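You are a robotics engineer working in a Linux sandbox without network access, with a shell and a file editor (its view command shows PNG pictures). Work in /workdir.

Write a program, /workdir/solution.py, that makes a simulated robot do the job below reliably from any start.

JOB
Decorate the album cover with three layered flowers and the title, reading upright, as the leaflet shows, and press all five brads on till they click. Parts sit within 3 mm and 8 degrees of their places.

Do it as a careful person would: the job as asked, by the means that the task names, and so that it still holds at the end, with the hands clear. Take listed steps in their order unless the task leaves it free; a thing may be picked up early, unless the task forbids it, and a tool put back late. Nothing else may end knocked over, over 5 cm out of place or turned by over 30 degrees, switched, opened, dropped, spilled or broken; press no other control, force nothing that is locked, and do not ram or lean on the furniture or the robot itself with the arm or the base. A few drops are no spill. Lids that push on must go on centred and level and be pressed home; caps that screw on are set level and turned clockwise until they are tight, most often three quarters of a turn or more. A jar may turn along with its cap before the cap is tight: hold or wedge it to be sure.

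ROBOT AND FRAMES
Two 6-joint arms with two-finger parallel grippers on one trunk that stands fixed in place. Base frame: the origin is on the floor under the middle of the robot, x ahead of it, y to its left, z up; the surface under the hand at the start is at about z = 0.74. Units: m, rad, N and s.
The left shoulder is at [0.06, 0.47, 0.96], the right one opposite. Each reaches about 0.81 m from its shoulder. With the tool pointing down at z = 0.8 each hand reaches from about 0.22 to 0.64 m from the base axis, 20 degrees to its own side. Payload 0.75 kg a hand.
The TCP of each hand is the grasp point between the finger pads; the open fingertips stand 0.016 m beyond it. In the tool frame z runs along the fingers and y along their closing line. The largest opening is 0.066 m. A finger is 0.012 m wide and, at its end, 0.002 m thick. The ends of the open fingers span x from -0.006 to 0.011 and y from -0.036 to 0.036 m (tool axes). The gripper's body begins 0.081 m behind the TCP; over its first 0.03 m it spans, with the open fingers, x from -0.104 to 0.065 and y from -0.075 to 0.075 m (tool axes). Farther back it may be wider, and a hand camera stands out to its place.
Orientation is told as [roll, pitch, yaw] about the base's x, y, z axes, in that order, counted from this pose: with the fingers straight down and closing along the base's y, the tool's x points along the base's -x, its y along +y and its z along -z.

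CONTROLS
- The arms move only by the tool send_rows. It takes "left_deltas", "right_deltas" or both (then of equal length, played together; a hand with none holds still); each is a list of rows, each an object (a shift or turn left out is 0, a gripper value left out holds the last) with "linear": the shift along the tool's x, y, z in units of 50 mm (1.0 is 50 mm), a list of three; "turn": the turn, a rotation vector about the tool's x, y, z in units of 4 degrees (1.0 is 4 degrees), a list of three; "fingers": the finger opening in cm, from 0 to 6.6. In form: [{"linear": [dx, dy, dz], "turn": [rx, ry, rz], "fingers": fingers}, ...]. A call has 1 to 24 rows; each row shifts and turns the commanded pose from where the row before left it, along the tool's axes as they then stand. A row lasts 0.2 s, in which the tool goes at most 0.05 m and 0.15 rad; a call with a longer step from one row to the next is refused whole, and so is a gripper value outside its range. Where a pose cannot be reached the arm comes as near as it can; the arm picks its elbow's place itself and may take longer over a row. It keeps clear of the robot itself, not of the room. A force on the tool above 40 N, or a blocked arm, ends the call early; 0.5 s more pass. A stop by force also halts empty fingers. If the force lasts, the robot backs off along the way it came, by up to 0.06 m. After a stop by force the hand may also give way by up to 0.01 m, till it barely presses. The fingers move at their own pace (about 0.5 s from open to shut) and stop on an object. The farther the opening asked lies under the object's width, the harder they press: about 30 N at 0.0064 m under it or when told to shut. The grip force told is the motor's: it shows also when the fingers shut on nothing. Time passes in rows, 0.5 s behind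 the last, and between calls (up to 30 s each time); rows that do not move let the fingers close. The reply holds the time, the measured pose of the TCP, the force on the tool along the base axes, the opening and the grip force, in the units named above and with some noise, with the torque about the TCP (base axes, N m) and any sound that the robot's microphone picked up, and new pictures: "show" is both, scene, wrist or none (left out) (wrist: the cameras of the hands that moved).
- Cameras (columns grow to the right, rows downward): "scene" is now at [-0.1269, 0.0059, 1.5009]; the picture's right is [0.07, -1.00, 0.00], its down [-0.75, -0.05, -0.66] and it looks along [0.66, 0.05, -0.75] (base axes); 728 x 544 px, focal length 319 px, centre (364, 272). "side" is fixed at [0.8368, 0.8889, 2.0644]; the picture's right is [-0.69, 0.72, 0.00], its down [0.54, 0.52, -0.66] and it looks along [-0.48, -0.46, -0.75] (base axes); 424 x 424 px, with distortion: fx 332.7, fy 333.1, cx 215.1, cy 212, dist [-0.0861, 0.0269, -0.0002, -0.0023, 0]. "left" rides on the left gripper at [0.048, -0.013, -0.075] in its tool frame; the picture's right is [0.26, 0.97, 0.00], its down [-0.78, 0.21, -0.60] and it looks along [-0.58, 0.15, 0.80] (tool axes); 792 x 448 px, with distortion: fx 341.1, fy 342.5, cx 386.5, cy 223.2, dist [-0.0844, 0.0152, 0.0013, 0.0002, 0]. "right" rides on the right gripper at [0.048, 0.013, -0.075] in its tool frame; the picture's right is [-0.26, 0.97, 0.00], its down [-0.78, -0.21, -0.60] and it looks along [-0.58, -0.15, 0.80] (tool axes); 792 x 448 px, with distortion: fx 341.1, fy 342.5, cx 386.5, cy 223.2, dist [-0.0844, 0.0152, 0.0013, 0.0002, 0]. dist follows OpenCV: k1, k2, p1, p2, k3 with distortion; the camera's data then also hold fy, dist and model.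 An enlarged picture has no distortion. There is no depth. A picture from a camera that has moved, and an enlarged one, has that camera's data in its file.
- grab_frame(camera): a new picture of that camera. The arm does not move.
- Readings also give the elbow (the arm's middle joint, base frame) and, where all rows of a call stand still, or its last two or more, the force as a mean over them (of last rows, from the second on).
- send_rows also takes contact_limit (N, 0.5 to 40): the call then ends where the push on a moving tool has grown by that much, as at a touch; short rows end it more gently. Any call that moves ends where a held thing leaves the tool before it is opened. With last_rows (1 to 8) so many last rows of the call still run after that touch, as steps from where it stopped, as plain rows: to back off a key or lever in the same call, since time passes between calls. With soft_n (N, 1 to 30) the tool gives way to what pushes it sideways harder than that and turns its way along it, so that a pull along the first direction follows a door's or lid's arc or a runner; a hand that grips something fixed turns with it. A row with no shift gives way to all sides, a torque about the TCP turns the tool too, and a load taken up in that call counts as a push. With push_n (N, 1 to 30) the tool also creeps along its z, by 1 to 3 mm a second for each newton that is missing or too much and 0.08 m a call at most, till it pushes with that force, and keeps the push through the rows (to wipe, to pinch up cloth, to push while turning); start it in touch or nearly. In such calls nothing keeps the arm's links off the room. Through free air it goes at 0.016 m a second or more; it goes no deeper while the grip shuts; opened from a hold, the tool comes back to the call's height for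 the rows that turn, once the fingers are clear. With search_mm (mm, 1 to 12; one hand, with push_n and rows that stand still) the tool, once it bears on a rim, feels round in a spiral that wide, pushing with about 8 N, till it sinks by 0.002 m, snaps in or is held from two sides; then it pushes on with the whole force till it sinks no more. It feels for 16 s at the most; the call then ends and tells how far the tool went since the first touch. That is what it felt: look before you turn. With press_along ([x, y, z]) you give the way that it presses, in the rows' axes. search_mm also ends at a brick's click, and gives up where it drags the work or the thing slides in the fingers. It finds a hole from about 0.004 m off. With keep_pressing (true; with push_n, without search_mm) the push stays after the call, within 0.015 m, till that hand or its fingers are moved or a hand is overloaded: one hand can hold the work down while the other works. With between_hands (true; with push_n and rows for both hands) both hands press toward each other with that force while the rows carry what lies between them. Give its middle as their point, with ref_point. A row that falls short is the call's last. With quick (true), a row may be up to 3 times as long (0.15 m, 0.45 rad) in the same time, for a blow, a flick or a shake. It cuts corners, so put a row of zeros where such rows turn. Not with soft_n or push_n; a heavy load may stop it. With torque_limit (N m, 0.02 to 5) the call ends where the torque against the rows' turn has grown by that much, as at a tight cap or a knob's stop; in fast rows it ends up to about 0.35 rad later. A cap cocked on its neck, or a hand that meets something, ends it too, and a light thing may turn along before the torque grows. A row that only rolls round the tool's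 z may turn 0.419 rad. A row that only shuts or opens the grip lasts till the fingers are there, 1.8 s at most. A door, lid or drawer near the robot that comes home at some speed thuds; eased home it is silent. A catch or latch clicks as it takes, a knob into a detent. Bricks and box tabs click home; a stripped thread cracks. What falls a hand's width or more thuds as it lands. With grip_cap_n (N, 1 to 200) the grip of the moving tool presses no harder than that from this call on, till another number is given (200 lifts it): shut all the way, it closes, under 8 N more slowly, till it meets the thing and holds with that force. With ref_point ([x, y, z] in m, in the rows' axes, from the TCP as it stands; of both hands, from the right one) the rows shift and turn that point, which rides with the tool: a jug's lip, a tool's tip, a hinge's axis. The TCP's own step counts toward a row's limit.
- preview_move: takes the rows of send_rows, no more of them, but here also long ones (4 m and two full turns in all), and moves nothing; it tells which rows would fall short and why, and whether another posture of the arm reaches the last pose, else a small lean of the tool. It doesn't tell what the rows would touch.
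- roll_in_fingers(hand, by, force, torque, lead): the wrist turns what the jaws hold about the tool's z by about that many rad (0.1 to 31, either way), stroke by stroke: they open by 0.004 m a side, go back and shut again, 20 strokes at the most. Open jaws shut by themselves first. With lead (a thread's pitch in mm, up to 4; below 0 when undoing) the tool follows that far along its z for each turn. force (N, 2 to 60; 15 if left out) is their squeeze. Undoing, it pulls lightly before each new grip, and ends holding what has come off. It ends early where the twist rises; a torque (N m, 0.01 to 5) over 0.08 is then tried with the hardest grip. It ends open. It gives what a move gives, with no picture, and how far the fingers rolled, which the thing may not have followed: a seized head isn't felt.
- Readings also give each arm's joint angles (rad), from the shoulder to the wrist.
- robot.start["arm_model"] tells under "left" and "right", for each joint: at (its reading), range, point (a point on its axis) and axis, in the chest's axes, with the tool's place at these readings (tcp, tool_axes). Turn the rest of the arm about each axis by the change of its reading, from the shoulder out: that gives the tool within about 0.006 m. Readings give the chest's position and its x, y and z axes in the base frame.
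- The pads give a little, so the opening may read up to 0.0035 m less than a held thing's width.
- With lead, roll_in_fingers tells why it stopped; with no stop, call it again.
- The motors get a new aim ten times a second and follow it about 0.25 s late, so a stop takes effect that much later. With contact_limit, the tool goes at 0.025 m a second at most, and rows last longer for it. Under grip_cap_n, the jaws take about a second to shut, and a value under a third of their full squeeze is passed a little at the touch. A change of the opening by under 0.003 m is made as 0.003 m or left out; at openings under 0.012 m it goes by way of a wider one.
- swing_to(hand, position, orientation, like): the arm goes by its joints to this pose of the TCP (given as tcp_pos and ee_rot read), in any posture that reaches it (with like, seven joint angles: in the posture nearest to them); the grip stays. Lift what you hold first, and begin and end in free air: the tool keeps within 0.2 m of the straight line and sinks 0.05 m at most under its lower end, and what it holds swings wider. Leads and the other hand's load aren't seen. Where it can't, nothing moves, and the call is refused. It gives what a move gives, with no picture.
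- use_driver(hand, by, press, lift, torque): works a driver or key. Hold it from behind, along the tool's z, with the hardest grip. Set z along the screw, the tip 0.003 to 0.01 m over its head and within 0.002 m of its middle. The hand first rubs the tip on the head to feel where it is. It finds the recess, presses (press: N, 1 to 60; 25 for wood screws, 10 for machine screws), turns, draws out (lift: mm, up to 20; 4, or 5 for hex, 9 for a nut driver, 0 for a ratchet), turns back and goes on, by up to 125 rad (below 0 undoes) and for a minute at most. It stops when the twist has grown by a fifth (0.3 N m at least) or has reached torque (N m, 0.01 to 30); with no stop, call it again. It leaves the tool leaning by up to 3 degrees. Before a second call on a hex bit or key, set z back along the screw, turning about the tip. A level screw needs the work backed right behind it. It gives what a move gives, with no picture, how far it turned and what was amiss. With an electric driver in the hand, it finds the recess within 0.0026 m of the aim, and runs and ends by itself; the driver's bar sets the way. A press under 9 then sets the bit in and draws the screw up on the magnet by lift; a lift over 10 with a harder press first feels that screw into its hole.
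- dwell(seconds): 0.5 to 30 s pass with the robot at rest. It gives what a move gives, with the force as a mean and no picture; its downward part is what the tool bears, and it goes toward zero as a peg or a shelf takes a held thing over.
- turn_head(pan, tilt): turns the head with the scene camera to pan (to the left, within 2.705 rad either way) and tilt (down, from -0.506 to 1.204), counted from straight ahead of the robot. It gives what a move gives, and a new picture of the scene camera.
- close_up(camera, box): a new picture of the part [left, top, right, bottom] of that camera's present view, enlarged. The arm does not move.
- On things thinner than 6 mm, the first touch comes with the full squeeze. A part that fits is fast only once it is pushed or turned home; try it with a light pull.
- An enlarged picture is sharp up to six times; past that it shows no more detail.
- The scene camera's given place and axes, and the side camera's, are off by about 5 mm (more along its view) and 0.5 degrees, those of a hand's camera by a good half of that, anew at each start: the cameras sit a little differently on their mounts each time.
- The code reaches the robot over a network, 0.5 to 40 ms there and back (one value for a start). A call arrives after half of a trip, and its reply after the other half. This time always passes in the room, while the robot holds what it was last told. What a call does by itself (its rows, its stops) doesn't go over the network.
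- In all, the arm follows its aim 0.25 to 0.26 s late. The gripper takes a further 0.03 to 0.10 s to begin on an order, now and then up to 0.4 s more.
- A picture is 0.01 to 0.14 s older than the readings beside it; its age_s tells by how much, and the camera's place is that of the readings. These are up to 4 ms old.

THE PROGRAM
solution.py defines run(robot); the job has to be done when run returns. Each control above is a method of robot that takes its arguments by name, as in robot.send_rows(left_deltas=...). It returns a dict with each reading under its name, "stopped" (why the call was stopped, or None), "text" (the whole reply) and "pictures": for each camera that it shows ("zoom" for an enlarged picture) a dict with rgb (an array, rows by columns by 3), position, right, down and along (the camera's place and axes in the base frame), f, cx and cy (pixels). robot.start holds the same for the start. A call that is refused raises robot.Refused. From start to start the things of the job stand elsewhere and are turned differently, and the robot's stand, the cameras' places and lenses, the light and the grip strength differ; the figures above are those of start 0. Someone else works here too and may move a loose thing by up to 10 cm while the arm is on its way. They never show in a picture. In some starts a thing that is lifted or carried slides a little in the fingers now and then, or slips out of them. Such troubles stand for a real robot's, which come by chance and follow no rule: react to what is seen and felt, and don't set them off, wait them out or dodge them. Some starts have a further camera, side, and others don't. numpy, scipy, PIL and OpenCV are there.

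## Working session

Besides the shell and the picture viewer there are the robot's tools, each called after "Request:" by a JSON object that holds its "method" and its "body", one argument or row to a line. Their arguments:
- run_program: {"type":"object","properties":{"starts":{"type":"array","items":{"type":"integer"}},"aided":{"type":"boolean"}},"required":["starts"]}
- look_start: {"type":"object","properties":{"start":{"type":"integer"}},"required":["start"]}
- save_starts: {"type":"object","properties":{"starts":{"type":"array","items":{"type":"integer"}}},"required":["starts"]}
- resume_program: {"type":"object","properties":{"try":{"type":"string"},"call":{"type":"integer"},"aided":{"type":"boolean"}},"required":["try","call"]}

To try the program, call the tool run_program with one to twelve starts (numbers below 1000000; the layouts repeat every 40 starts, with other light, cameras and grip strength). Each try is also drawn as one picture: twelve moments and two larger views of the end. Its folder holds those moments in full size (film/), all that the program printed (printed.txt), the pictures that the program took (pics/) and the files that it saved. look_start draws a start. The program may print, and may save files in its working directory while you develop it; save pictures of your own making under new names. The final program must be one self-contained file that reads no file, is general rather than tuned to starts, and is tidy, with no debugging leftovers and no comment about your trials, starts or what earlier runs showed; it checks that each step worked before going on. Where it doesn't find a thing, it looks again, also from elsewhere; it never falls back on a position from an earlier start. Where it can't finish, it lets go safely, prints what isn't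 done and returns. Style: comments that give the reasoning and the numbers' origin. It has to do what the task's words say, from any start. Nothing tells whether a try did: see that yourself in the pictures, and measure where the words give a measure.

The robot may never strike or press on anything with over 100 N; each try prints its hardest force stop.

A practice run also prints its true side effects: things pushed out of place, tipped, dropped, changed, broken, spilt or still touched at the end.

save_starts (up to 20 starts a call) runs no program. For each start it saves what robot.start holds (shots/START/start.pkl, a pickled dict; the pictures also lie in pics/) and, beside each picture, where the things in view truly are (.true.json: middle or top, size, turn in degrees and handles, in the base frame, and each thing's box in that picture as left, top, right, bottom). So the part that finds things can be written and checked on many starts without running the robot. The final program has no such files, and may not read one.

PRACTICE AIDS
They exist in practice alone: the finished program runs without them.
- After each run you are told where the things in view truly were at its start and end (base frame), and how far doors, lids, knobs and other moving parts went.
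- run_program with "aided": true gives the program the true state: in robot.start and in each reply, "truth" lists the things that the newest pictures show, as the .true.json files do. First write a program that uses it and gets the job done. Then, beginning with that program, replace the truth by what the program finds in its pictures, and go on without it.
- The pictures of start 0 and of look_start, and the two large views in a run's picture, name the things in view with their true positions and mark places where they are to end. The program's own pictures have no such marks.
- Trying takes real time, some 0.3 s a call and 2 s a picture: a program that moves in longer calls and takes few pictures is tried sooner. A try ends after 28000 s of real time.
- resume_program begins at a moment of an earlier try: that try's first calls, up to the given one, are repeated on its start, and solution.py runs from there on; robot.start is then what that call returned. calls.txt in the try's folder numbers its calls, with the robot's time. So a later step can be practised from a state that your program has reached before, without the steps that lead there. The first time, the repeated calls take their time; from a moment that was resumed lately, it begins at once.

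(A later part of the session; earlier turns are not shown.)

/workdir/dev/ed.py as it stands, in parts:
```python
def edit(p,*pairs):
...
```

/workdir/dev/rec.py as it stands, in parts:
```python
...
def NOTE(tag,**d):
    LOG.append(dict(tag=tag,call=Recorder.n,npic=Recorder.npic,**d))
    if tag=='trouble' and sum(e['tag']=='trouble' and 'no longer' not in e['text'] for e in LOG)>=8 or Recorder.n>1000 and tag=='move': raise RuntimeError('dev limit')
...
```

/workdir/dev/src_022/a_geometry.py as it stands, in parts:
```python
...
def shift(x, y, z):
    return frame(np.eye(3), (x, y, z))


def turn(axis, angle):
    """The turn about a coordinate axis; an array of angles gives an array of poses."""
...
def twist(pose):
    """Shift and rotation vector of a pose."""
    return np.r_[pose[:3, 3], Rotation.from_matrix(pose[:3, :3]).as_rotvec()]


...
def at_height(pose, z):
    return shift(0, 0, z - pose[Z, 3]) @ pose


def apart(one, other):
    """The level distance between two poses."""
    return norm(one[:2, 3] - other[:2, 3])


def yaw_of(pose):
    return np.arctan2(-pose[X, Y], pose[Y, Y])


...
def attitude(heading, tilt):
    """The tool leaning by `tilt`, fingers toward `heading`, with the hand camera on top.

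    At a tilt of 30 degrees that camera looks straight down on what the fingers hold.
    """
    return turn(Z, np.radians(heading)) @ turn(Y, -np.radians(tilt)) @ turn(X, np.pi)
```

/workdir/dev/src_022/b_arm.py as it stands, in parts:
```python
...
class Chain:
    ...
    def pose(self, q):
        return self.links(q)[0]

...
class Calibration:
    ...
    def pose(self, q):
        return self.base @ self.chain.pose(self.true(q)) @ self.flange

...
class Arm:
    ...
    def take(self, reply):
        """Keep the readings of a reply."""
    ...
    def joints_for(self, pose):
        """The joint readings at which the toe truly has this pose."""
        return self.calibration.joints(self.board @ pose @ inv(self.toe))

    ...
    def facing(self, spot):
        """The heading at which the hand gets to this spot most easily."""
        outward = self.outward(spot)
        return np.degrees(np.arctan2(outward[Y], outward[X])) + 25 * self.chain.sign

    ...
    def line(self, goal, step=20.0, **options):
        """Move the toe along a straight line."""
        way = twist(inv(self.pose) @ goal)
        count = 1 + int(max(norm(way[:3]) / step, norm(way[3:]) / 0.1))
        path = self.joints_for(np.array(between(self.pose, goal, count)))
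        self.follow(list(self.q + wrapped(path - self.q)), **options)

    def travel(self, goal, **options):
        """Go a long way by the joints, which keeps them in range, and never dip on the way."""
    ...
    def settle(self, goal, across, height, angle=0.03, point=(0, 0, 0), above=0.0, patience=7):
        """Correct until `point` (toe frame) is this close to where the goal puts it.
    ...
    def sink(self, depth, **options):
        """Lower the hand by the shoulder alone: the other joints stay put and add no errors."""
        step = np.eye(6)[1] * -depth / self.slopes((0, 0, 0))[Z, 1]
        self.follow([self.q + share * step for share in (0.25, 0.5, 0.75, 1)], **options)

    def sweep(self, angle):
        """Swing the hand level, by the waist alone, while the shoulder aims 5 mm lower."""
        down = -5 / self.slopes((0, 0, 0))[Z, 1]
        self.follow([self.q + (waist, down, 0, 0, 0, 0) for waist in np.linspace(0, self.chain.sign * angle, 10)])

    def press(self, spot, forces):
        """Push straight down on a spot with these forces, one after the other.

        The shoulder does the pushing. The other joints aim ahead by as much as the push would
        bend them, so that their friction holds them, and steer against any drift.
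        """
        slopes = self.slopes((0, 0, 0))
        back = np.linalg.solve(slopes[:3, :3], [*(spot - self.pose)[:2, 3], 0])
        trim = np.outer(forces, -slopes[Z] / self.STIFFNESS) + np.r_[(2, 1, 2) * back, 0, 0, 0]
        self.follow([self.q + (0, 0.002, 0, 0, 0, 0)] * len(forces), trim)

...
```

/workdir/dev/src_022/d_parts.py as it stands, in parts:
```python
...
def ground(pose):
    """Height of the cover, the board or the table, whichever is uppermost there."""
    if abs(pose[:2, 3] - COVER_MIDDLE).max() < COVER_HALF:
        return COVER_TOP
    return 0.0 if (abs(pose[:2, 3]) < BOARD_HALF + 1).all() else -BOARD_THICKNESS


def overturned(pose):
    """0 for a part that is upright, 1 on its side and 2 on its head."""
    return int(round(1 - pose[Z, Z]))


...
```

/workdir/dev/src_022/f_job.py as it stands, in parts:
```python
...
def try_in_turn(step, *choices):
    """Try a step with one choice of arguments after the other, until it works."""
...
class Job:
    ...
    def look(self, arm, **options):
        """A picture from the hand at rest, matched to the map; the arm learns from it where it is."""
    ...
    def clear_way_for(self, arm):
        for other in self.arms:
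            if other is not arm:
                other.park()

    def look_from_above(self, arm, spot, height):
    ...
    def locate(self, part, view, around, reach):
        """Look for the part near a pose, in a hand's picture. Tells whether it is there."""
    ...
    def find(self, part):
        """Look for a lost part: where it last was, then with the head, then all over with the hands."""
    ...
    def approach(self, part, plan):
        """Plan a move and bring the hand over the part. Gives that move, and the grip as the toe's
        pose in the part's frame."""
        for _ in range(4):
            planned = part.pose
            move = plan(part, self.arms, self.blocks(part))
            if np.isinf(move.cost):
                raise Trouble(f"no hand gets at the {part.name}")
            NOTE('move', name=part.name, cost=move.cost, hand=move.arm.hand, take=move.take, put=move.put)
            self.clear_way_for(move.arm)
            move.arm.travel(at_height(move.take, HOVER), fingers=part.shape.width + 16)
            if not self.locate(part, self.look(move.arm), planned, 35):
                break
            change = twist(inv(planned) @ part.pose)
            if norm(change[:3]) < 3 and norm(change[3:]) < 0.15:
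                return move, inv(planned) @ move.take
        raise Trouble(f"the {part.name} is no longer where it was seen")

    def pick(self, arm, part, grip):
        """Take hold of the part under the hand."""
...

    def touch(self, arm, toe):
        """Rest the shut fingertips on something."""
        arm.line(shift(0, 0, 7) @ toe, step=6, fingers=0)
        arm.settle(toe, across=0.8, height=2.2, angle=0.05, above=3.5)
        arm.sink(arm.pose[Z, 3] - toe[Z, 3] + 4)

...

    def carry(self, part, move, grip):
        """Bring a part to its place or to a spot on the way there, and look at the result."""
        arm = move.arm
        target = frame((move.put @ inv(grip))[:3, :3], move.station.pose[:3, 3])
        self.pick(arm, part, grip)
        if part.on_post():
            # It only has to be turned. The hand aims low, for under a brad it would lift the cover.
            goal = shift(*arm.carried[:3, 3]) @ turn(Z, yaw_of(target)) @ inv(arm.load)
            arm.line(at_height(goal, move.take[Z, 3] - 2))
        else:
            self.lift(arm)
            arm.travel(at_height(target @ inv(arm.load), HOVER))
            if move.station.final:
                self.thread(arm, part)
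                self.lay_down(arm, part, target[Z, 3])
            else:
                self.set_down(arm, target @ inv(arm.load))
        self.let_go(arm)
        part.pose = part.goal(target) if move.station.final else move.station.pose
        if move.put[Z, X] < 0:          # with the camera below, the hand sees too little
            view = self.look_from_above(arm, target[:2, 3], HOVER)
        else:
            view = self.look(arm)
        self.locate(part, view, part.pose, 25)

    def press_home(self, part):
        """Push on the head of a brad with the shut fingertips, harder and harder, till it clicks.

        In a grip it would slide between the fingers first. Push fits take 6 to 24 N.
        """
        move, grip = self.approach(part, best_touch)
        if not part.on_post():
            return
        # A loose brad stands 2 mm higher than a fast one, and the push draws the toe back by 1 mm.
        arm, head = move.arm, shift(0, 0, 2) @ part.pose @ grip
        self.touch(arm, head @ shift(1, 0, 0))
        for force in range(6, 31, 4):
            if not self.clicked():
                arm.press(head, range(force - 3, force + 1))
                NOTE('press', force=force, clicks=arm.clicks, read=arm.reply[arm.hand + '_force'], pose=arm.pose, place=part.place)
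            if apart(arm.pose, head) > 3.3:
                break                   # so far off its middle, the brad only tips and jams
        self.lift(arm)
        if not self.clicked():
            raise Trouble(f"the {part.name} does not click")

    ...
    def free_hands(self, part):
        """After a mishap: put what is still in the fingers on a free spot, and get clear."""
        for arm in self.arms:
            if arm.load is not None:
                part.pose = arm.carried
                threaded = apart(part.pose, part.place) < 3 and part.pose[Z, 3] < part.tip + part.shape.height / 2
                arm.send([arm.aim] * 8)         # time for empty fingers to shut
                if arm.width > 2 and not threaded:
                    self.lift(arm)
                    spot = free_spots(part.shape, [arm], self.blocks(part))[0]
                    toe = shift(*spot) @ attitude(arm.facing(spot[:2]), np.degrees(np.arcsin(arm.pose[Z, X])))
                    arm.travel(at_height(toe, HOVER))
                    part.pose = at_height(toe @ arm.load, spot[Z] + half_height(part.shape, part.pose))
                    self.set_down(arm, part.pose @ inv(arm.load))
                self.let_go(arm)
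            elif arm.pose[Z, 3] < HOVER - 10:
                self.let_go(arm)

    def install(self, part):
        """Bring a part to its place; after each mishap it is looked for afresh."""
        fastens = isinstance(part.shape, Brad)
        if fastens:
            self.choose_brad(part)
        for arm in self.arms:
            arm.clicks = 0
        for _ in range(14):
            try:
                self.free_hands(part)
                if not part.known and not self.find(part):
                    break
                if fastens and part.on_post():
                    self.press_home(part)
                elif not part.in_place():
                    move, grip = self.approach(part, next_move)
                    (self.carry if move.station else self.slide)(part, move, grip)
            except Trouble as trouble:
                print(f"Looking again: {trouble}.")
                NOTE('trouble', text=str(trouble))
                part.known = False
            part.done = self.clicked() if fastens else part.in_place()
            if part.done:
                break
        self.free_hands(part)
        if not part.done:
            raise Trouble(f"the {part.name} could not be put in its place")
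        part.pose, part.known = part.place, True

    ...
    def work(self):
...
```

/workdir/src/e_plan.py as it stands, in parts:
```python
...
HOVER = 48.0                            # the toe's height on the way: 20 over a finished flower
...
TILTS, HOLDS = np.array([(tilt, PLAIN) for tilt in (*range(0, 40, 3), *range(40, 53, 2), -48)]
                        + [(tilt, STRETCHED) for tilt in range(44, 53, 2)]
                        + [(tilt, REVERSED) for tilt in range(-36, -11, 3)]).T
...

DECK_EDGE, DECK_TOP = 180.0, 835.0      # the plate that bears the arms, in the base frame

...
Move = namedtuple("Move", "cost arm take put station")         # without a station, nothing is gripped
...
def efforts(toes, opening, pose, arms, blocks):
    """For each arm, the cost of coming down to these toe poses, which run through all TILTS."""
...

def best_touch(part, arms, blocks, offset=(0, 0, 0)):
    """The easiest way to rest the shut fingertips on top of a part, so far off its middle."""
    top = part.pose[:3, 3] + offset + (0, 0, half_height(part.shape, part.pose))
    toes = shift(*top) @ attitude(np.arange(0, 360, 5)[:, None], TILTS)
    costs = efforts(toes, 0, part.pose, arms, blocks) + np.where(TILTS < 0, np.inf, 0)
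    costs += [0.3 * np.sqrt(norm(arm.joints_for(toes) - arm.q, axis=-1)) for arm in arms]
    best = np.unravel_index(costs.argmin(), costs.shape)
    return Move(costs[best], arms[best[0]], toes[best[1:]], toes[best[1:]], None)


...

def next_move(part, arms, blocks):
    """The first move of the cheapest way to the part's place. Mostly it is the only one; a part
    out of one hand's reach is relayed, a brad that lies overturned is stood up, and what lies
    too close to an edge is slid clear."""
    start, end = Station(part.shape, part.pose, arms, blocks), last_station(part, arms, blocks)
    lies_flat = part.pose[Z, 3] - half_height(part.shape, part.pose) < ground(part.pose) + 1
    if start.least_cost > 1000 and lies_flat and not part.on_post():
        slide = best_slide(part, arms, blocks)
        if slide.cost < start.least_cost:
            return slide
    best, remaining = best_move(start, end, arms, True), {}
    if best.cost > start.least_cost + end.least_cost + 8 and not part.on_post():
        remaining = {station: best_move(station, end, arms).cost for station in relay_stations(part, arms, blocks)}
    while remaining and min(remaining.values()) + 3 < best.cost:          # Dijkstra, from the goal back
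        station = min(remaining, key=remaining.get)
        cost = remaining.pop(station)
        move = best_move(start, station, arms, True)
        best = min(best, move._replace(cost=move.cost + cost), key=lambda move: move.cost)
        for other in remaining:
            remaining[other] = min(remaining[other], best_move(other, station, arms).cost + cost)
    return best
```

```bash
cd /workdir; cat dev/ed.py; cat dev/build.py; cat dev/rec.py 2>/dev/null || ls dev src; python - <<'EOF'
import sys; sys.path.insert(0,'dev')
from ed import edit
edit('f_job.py',
("""            self.clear_way_for(move.arm)
            move.arm.travel(at_height(move.take, HOVER), fingers=part.shape.width + 16)
            if not self.locate(part, self.look(move.arm), planned, 35):
                break
            change = twist(inv(planned) @ part.pose)
            if norm(change[:3]) < 3 and norm(change[3:]) < 0.15:
                return move, inv(planned) @ move.take
""","""            arm, hover = move.arm, at_height(move.take, HOVER)
            self.clear_way_for(arm)
            if camera_below(hover):
                view = self.look_from_above(arm, planned[:2, 3], HOVER)
            else:
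                arm.travel(hover, fingers=part.shape.width + 16)
                view = self.look(arm)
            if not self.locate(part, view, planned, 35):
                break
            change = twist(inv(planned) @ part.pose)
            if norm(change[:3]) < 3 and norm(change[3:]) < 0.15:
                if camera_below(hover):         # it looks far ahead, and needs the board in its view
                    arm.travel(shift(-65, 0, 0) @ hover)
                    self.look(arm)
                    arm.line(hover)
                return move, inv(planned) @ move.take
"""),
("        if move.put[Z, X] < 0:          # with the camera below, the hand sees too little\n","        if camera_below(move.put):\n"),
(("    def touch(self, arm, toe):","    def carry(self"),""),
("""        self.touch(arm, head @ shift(1, 0, 0))
""","""        toe = head @ shift(1, 0, 0)
        arm.line(shift(0, 0, 7) @ toe, step=6, fingers=PRESSING_GAP)
        arm.settle(toe, across=0.8, height=2.2, angle=0.05, above=3.5)
        arm.sink(arm.pose[Z, 3] - toe[Z, 3] + 4)
"""),
("""            if apart(arm.pose, head) > 3.3:
                break                   # so far off its middle, the brad only tips and jams
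""","""            drift = turn(Z, -yaw_of(head)) @ (arm.pose - head)
            if norm(drift[:2, 3] / (3.3, 5)) > 1:
                break                   # so far off its middle, the brad only tips and jams
"""),
('''Push on the head of a brad with the shut fingertips, harder''','''Push on the head of a brad with both fingertips, harder'''),
("""                    toe = shift(*spot) @ attitude(arm.facing(spot[:2]), np.degrees(np.arcsin(arm.pose[Z, X])))
""","""                    heading = arm.facing(spot[:2]) + 180 * camera_below(arm.pose)
                    toe = shift(*spot) @ attitude(heading, np.degrees(np.arcsin(arm.pose[Z, X])))
"""),
("""                    move, grip = self.approach(part, next_move)
                    (self.carry if move.station else self.slide)(part, move, grip)
""","""                    self.carry(part, *self.approach(part, next_move))
"""),
)
edit('b_arm.py',(("    def sweep(self, angle):","    def press(self"),""))
edit('e_plan.py',
(("def best_touch(","def next_move("),'''def best_touch(part, arms, blocks):
    """The easiest way to rest the fingertips on top of a part."""
    toes = shift(*part.pose[:3, 3] + (0, 0, part.shape.height / 2)) @ attitude(np.arange(0, 360, 5)[:, None], TILTS)
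    costs = efforts(toes, PRESSING_GAP, part.pose, arms, blocks) + np.where(TILTS < 0, np.inf, 0)
    costs += [0.3 * np.sqrt(norm(arm.joints_for(toes) - arm.q, axis=-1)) for arm in arms]
    best = np.unravel_index(costs.argmin(), costs.shape)
    return Move(costs[best], arms[best[0]], toes[best[1:]], toes[best[1:]], None)


'''),
("""    out of one hand's reach is relayed, a brad that lies overturned is stood up, and what lies
    too close to an edge is slid clear.\"\"\"""","""    that is hard to get at is relayed, and a brad that lies overturned is stood up.\"\"\""""),
(("    lies_flat = part.pose","    best, remaining = best_move"),""),
("DECK_EDGE, DECK_TOP =","PRESSING_GAP = 5.0                      # fingertips so far apart keep a brad's head level\nDECK_EDGE, DECK_TOP ="),
)
s=open('src/a_geometry.py').read()
s+='''

def camera_below(toe):
    """Whether the tool leans the other way; the camera then sees little of the work."""
    return toe[Z, X] < -0.1
'''
open('src/a_geometry.py','w').write(s)
EOF
grep -n "def press_home" -A28 src/f_job.py; grep -n "def next_move" -B12 -A20 src/e_plan.py
```

```text
def edit(p,*pairs):
    p='/workdir/src/'+p if '/' not in p else p
    s=open(p).read()
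    for old,new in pairs:
        if isinstance(old,tuple): old=s[s.index(old[0]):s.index(old[1],s.index(old[0])) if old[1] else None]
        assert s.count(old)==1,(p,old,s.count(old))
        s=s.replace(old,new)
    open(p,'w').write(s)
import glob,sys,re
src=''.join(open(f).read() for f in sorted(glob.glob('/workdir/src/*.py')))
if __name__=='__main__':
    if len(sys.argv)==1: src=''.join(l for l in src.splitlines(True) if not re.match(r'\s*NOTE\(',l) and not l.rstrip().endswith('# dev'))
    out=src+''.join('\n\n'+open('/workdir/dev/'+f).read() for f in sys.argv[1:]); compile(out,'s','exec')
    open('/workdir/solution.py','w').write(out)
import pickle, time, traceback
LOG=[]
def NOTE(tag,**d):
    LOG.append(dict(tag=tag,call=Recorder.n,npic=Recorder.npic,**d))
    if tag=='trouble' and sum(e['tag']=='trouble' and 'no longer' not in e['text'] for e in LOG)>=8 or Recorder.n>1000 and tag=='move': raise RuntimeError('dev limit')
class Recorder:
    n=0; npic=0
    def __init__(s,robot):
        s.r=robot; s.start=robot.start; s.Refused=robot.Refused; s.spent={}
        NOTE('start',reply=s.slim(robot.start,False))
    def slim(s,reply,count=True):
        d={k:v for k,v in reply.items() if k not in('pictures','arm_model')}
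        d['pictures']={}
        for c,p in (reply.get('pictures') or {}).items():
            if count: p['index']=Recorder.npic; Recorder.npic+=1
            d['pictures'][c]={k:v for k,v in p.items() if k!='rgb'}
        return d
    def __getattr__(s,name):
        def call(**kw):
            t=time.time(); Recorder.n+=1; reply=getattr(s.r,name)(**kw); key=name+('+pic' if reply.get('pictures') else '')
            s.spent[key]=s.spent.get(key,np.zeros(2))+[1,time.time()-t]
            NOTE('call',name=name,kw=kw,reply=s.slim(reply)); return reply
        return call
_follow=Arm.follow
def follow(self,path,trim=0,**kw):
    lag=trim
    q0=self.q
    try: _follow(self,path,lag,**kw)
    finally: NOTE('follow',hand=self.hand,q0=q0,goal=path[-1],prev=([q0]+path)[-2],n=len(path),aim=self.chain.joints(self.aim),q=self.q,lag=lag,kw=kw,pose=self.pose,width=self.width,who=[f.name for f in traceback.extract_stack()[-5:-1]])
Arm.follow=follow
_vinit=View.__init__
def vinit(self,picture,pose): _vinit(self,picture,pose); self.index=picture.get('index')
View.__init__=vinit
_run=run
def run(robot):
    r=Recorder(robot); t=time.time(); c=time.process_time()
    try: _run(r)
    except Exception: print(traceback.format_exc()[-500:])
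    finally:
        pickle.dump(LOG,open('log.pkl','wb'))
        print('real',round(time.time()-t),'cpu',round(time.process_time()-c),{k:v.round().astype(int).tolist() for k,v in r.spent.items()})
382:    def press_home(self, part):
383-        """Push on the head of a brad with both fingertips, harder and harder, till it clicks.
384-
385-        In a grip it would slide between the fingers first. Push fits take 6 to 24 N.
386-        """
387-        move, grip = self.approach(part, best_touch)
388-        if not part.on_post():
389-            return
390-        # A loose brad stands 2 mm higher than a fast one, and the push draws the toe back by 1 mm.
391-        arm, head = move.arm, shift(0, 0, 2) @ part.pose @ grip
392-        toe = head @ shift(1, 0, 0)
393-        arm.line(shift(0, 0, 7) @ toe, step=6, fingers=PRESSING_GAP)
394-        arm.settle(toe, across=0.8, height=2.2, angle=0.05, above=3.5)
395-        arm.sink(arm.pose[Z, 3] - toe[Z, 3] + 4)
396-        for force in range(6, 31, 4):
397-            if not self.clicked():
398-                arm.press(head, range(force - 3, force + 1))
399-                NOTE('press', force=force, clicks=arm.clicks, read=arm.reply[arm.hand + '_force'], pose=arm.pose, place=part.place)
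400-            drift = turn(Z, -yaw_of(head)) @ (arm.pose - head)
401-            if norm(drift[:2, 3] / (3.3, 5)) > 1:
402-                break                   # so far off its middle, the brad only tips and jams
403-        self.lift(arm)
404-        if not self.clicked():
405-            raise Trouble(f"the {part.name} does not click")
406-
407-    def clicked(self):
408-        """Whether a brad has clicked since the last one that was finished."""
409-        return any(arm.clicks for arm in self.arms)
410-
188-    return min(options, key=lambda option: option[0])[1]
189-
190-
191-def best_touch(part, arms, blocks):
192-    """The easiest way to rest the fingertips on top of a part."""
193-    toes = shift(*part.pose[:3, 3] + (0, 0, part.shape.height / 2)) @ attitude(np.arange(0, 360, 5)[:, None], TILTS)
194-    costs = efforts(toes, PRESSING_GAP, part.pose, arms, blocks) + np.where(TILTS < 0, np.inf, 0)
195-    costs += [0.3 * np.sqrt(norm(arm.joints_for(toes) - arm.q, axis=-1)) for arm in arms]
196-    best = np.unravel_index(costs.argmin(), costs.shape)
197-    return Move(costs[best], arms[best[0]], toes[best[1:]], toes[best[1:]], None)
198-
199-
200:def next_move(part, arms, blocks):
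201-    """The first move of the cheapest way to the part's place. Mostly it is the only one; a part
202-    that is hard to get at is relayed, and a brad that lies overturned is stood up."""
203-    start, end = Station(part.shape, part.pose, arms, blocks), last_station(part, arms, blocks)
204-    best, remaining = best_move(start, end, arms, True), {}
205-    if best.cost > start.least_cost + end.least_cost + 8 and not part.on_post():
206-        remaining = {station: best_move(station, end, arms).cost for station in relay_stations(part, arms, blocks)}
207-    while remaining and min(remaining.values()) + 3 < best.cost:          # Dijkstra, from the goal back
208-        station = min(remaining, key=remaining.get)
209-        cost = remaining.pop(station)
210-        move = best_move(start, station, arms, True)
211-        best = min(best, move._replace(cost=move.cost + cost), key=lambda move: move.cost)
212-        for other in remaining:
213-            remaining[other] = min(remaining[other], best_move(other, station, arms).cost + cost)
214-    return best
```

```bash
cd /workdir; cat dev/x4.py; cat > dev/x6.py <<'EOF'
def work(self):
    try_in_turn(self.map_board, (0, 0.9), (0.3, 0.85), (-0.3, 0.85), (0, 0.7))
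    for arm in reversed(self.arms):
        try_in_turn(self.calibrate, (arm, -10), (arm, 20), (arm, 50))
    for part in self.parts[-5:]:
        if part.known and ground(part.pose) >= 0: continue
        for k in range(6):
            try:
                self.free_hands(part)
                if not part.known and not self.find(part):
                    print('not found'); break
                if ground(part.pose) >= 0 and not overturned(part.pose):
                    print('OK', part.pose[:3,3].round(1)); break
                move, grip = self.approach(part, next_move)
                print('move', move.arm.hand, round(move.cost,1), part.pose[:3,3].round(1), overturned(part.pose), 'tilt', np.degrees(np.arcsin(move.take[Z,X])).round(), np.degrees(np.arcsin(move.put[Z,X])).round(), move.station.final)
                if move.station.final:
                    self.pick(move.arm, part, grip); self.free_hands(part); part.known=False
                else:
                    self.carry(part, move, grip)
            except Trouble as trouble:
                print('trouble', trouble); NOTE('trouble', text=str(trouble)); part.known=False
Job.work=work
EOF
python dev/build.py x6.py rec.py
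```

```text
def work(self):
    self.map_board(0,0.9)
    for arm in reversed(self.arms): self.calibrate(arm,-10)
    for part in self.parts[10:]:
        self.install(part)
Job.work=work
```

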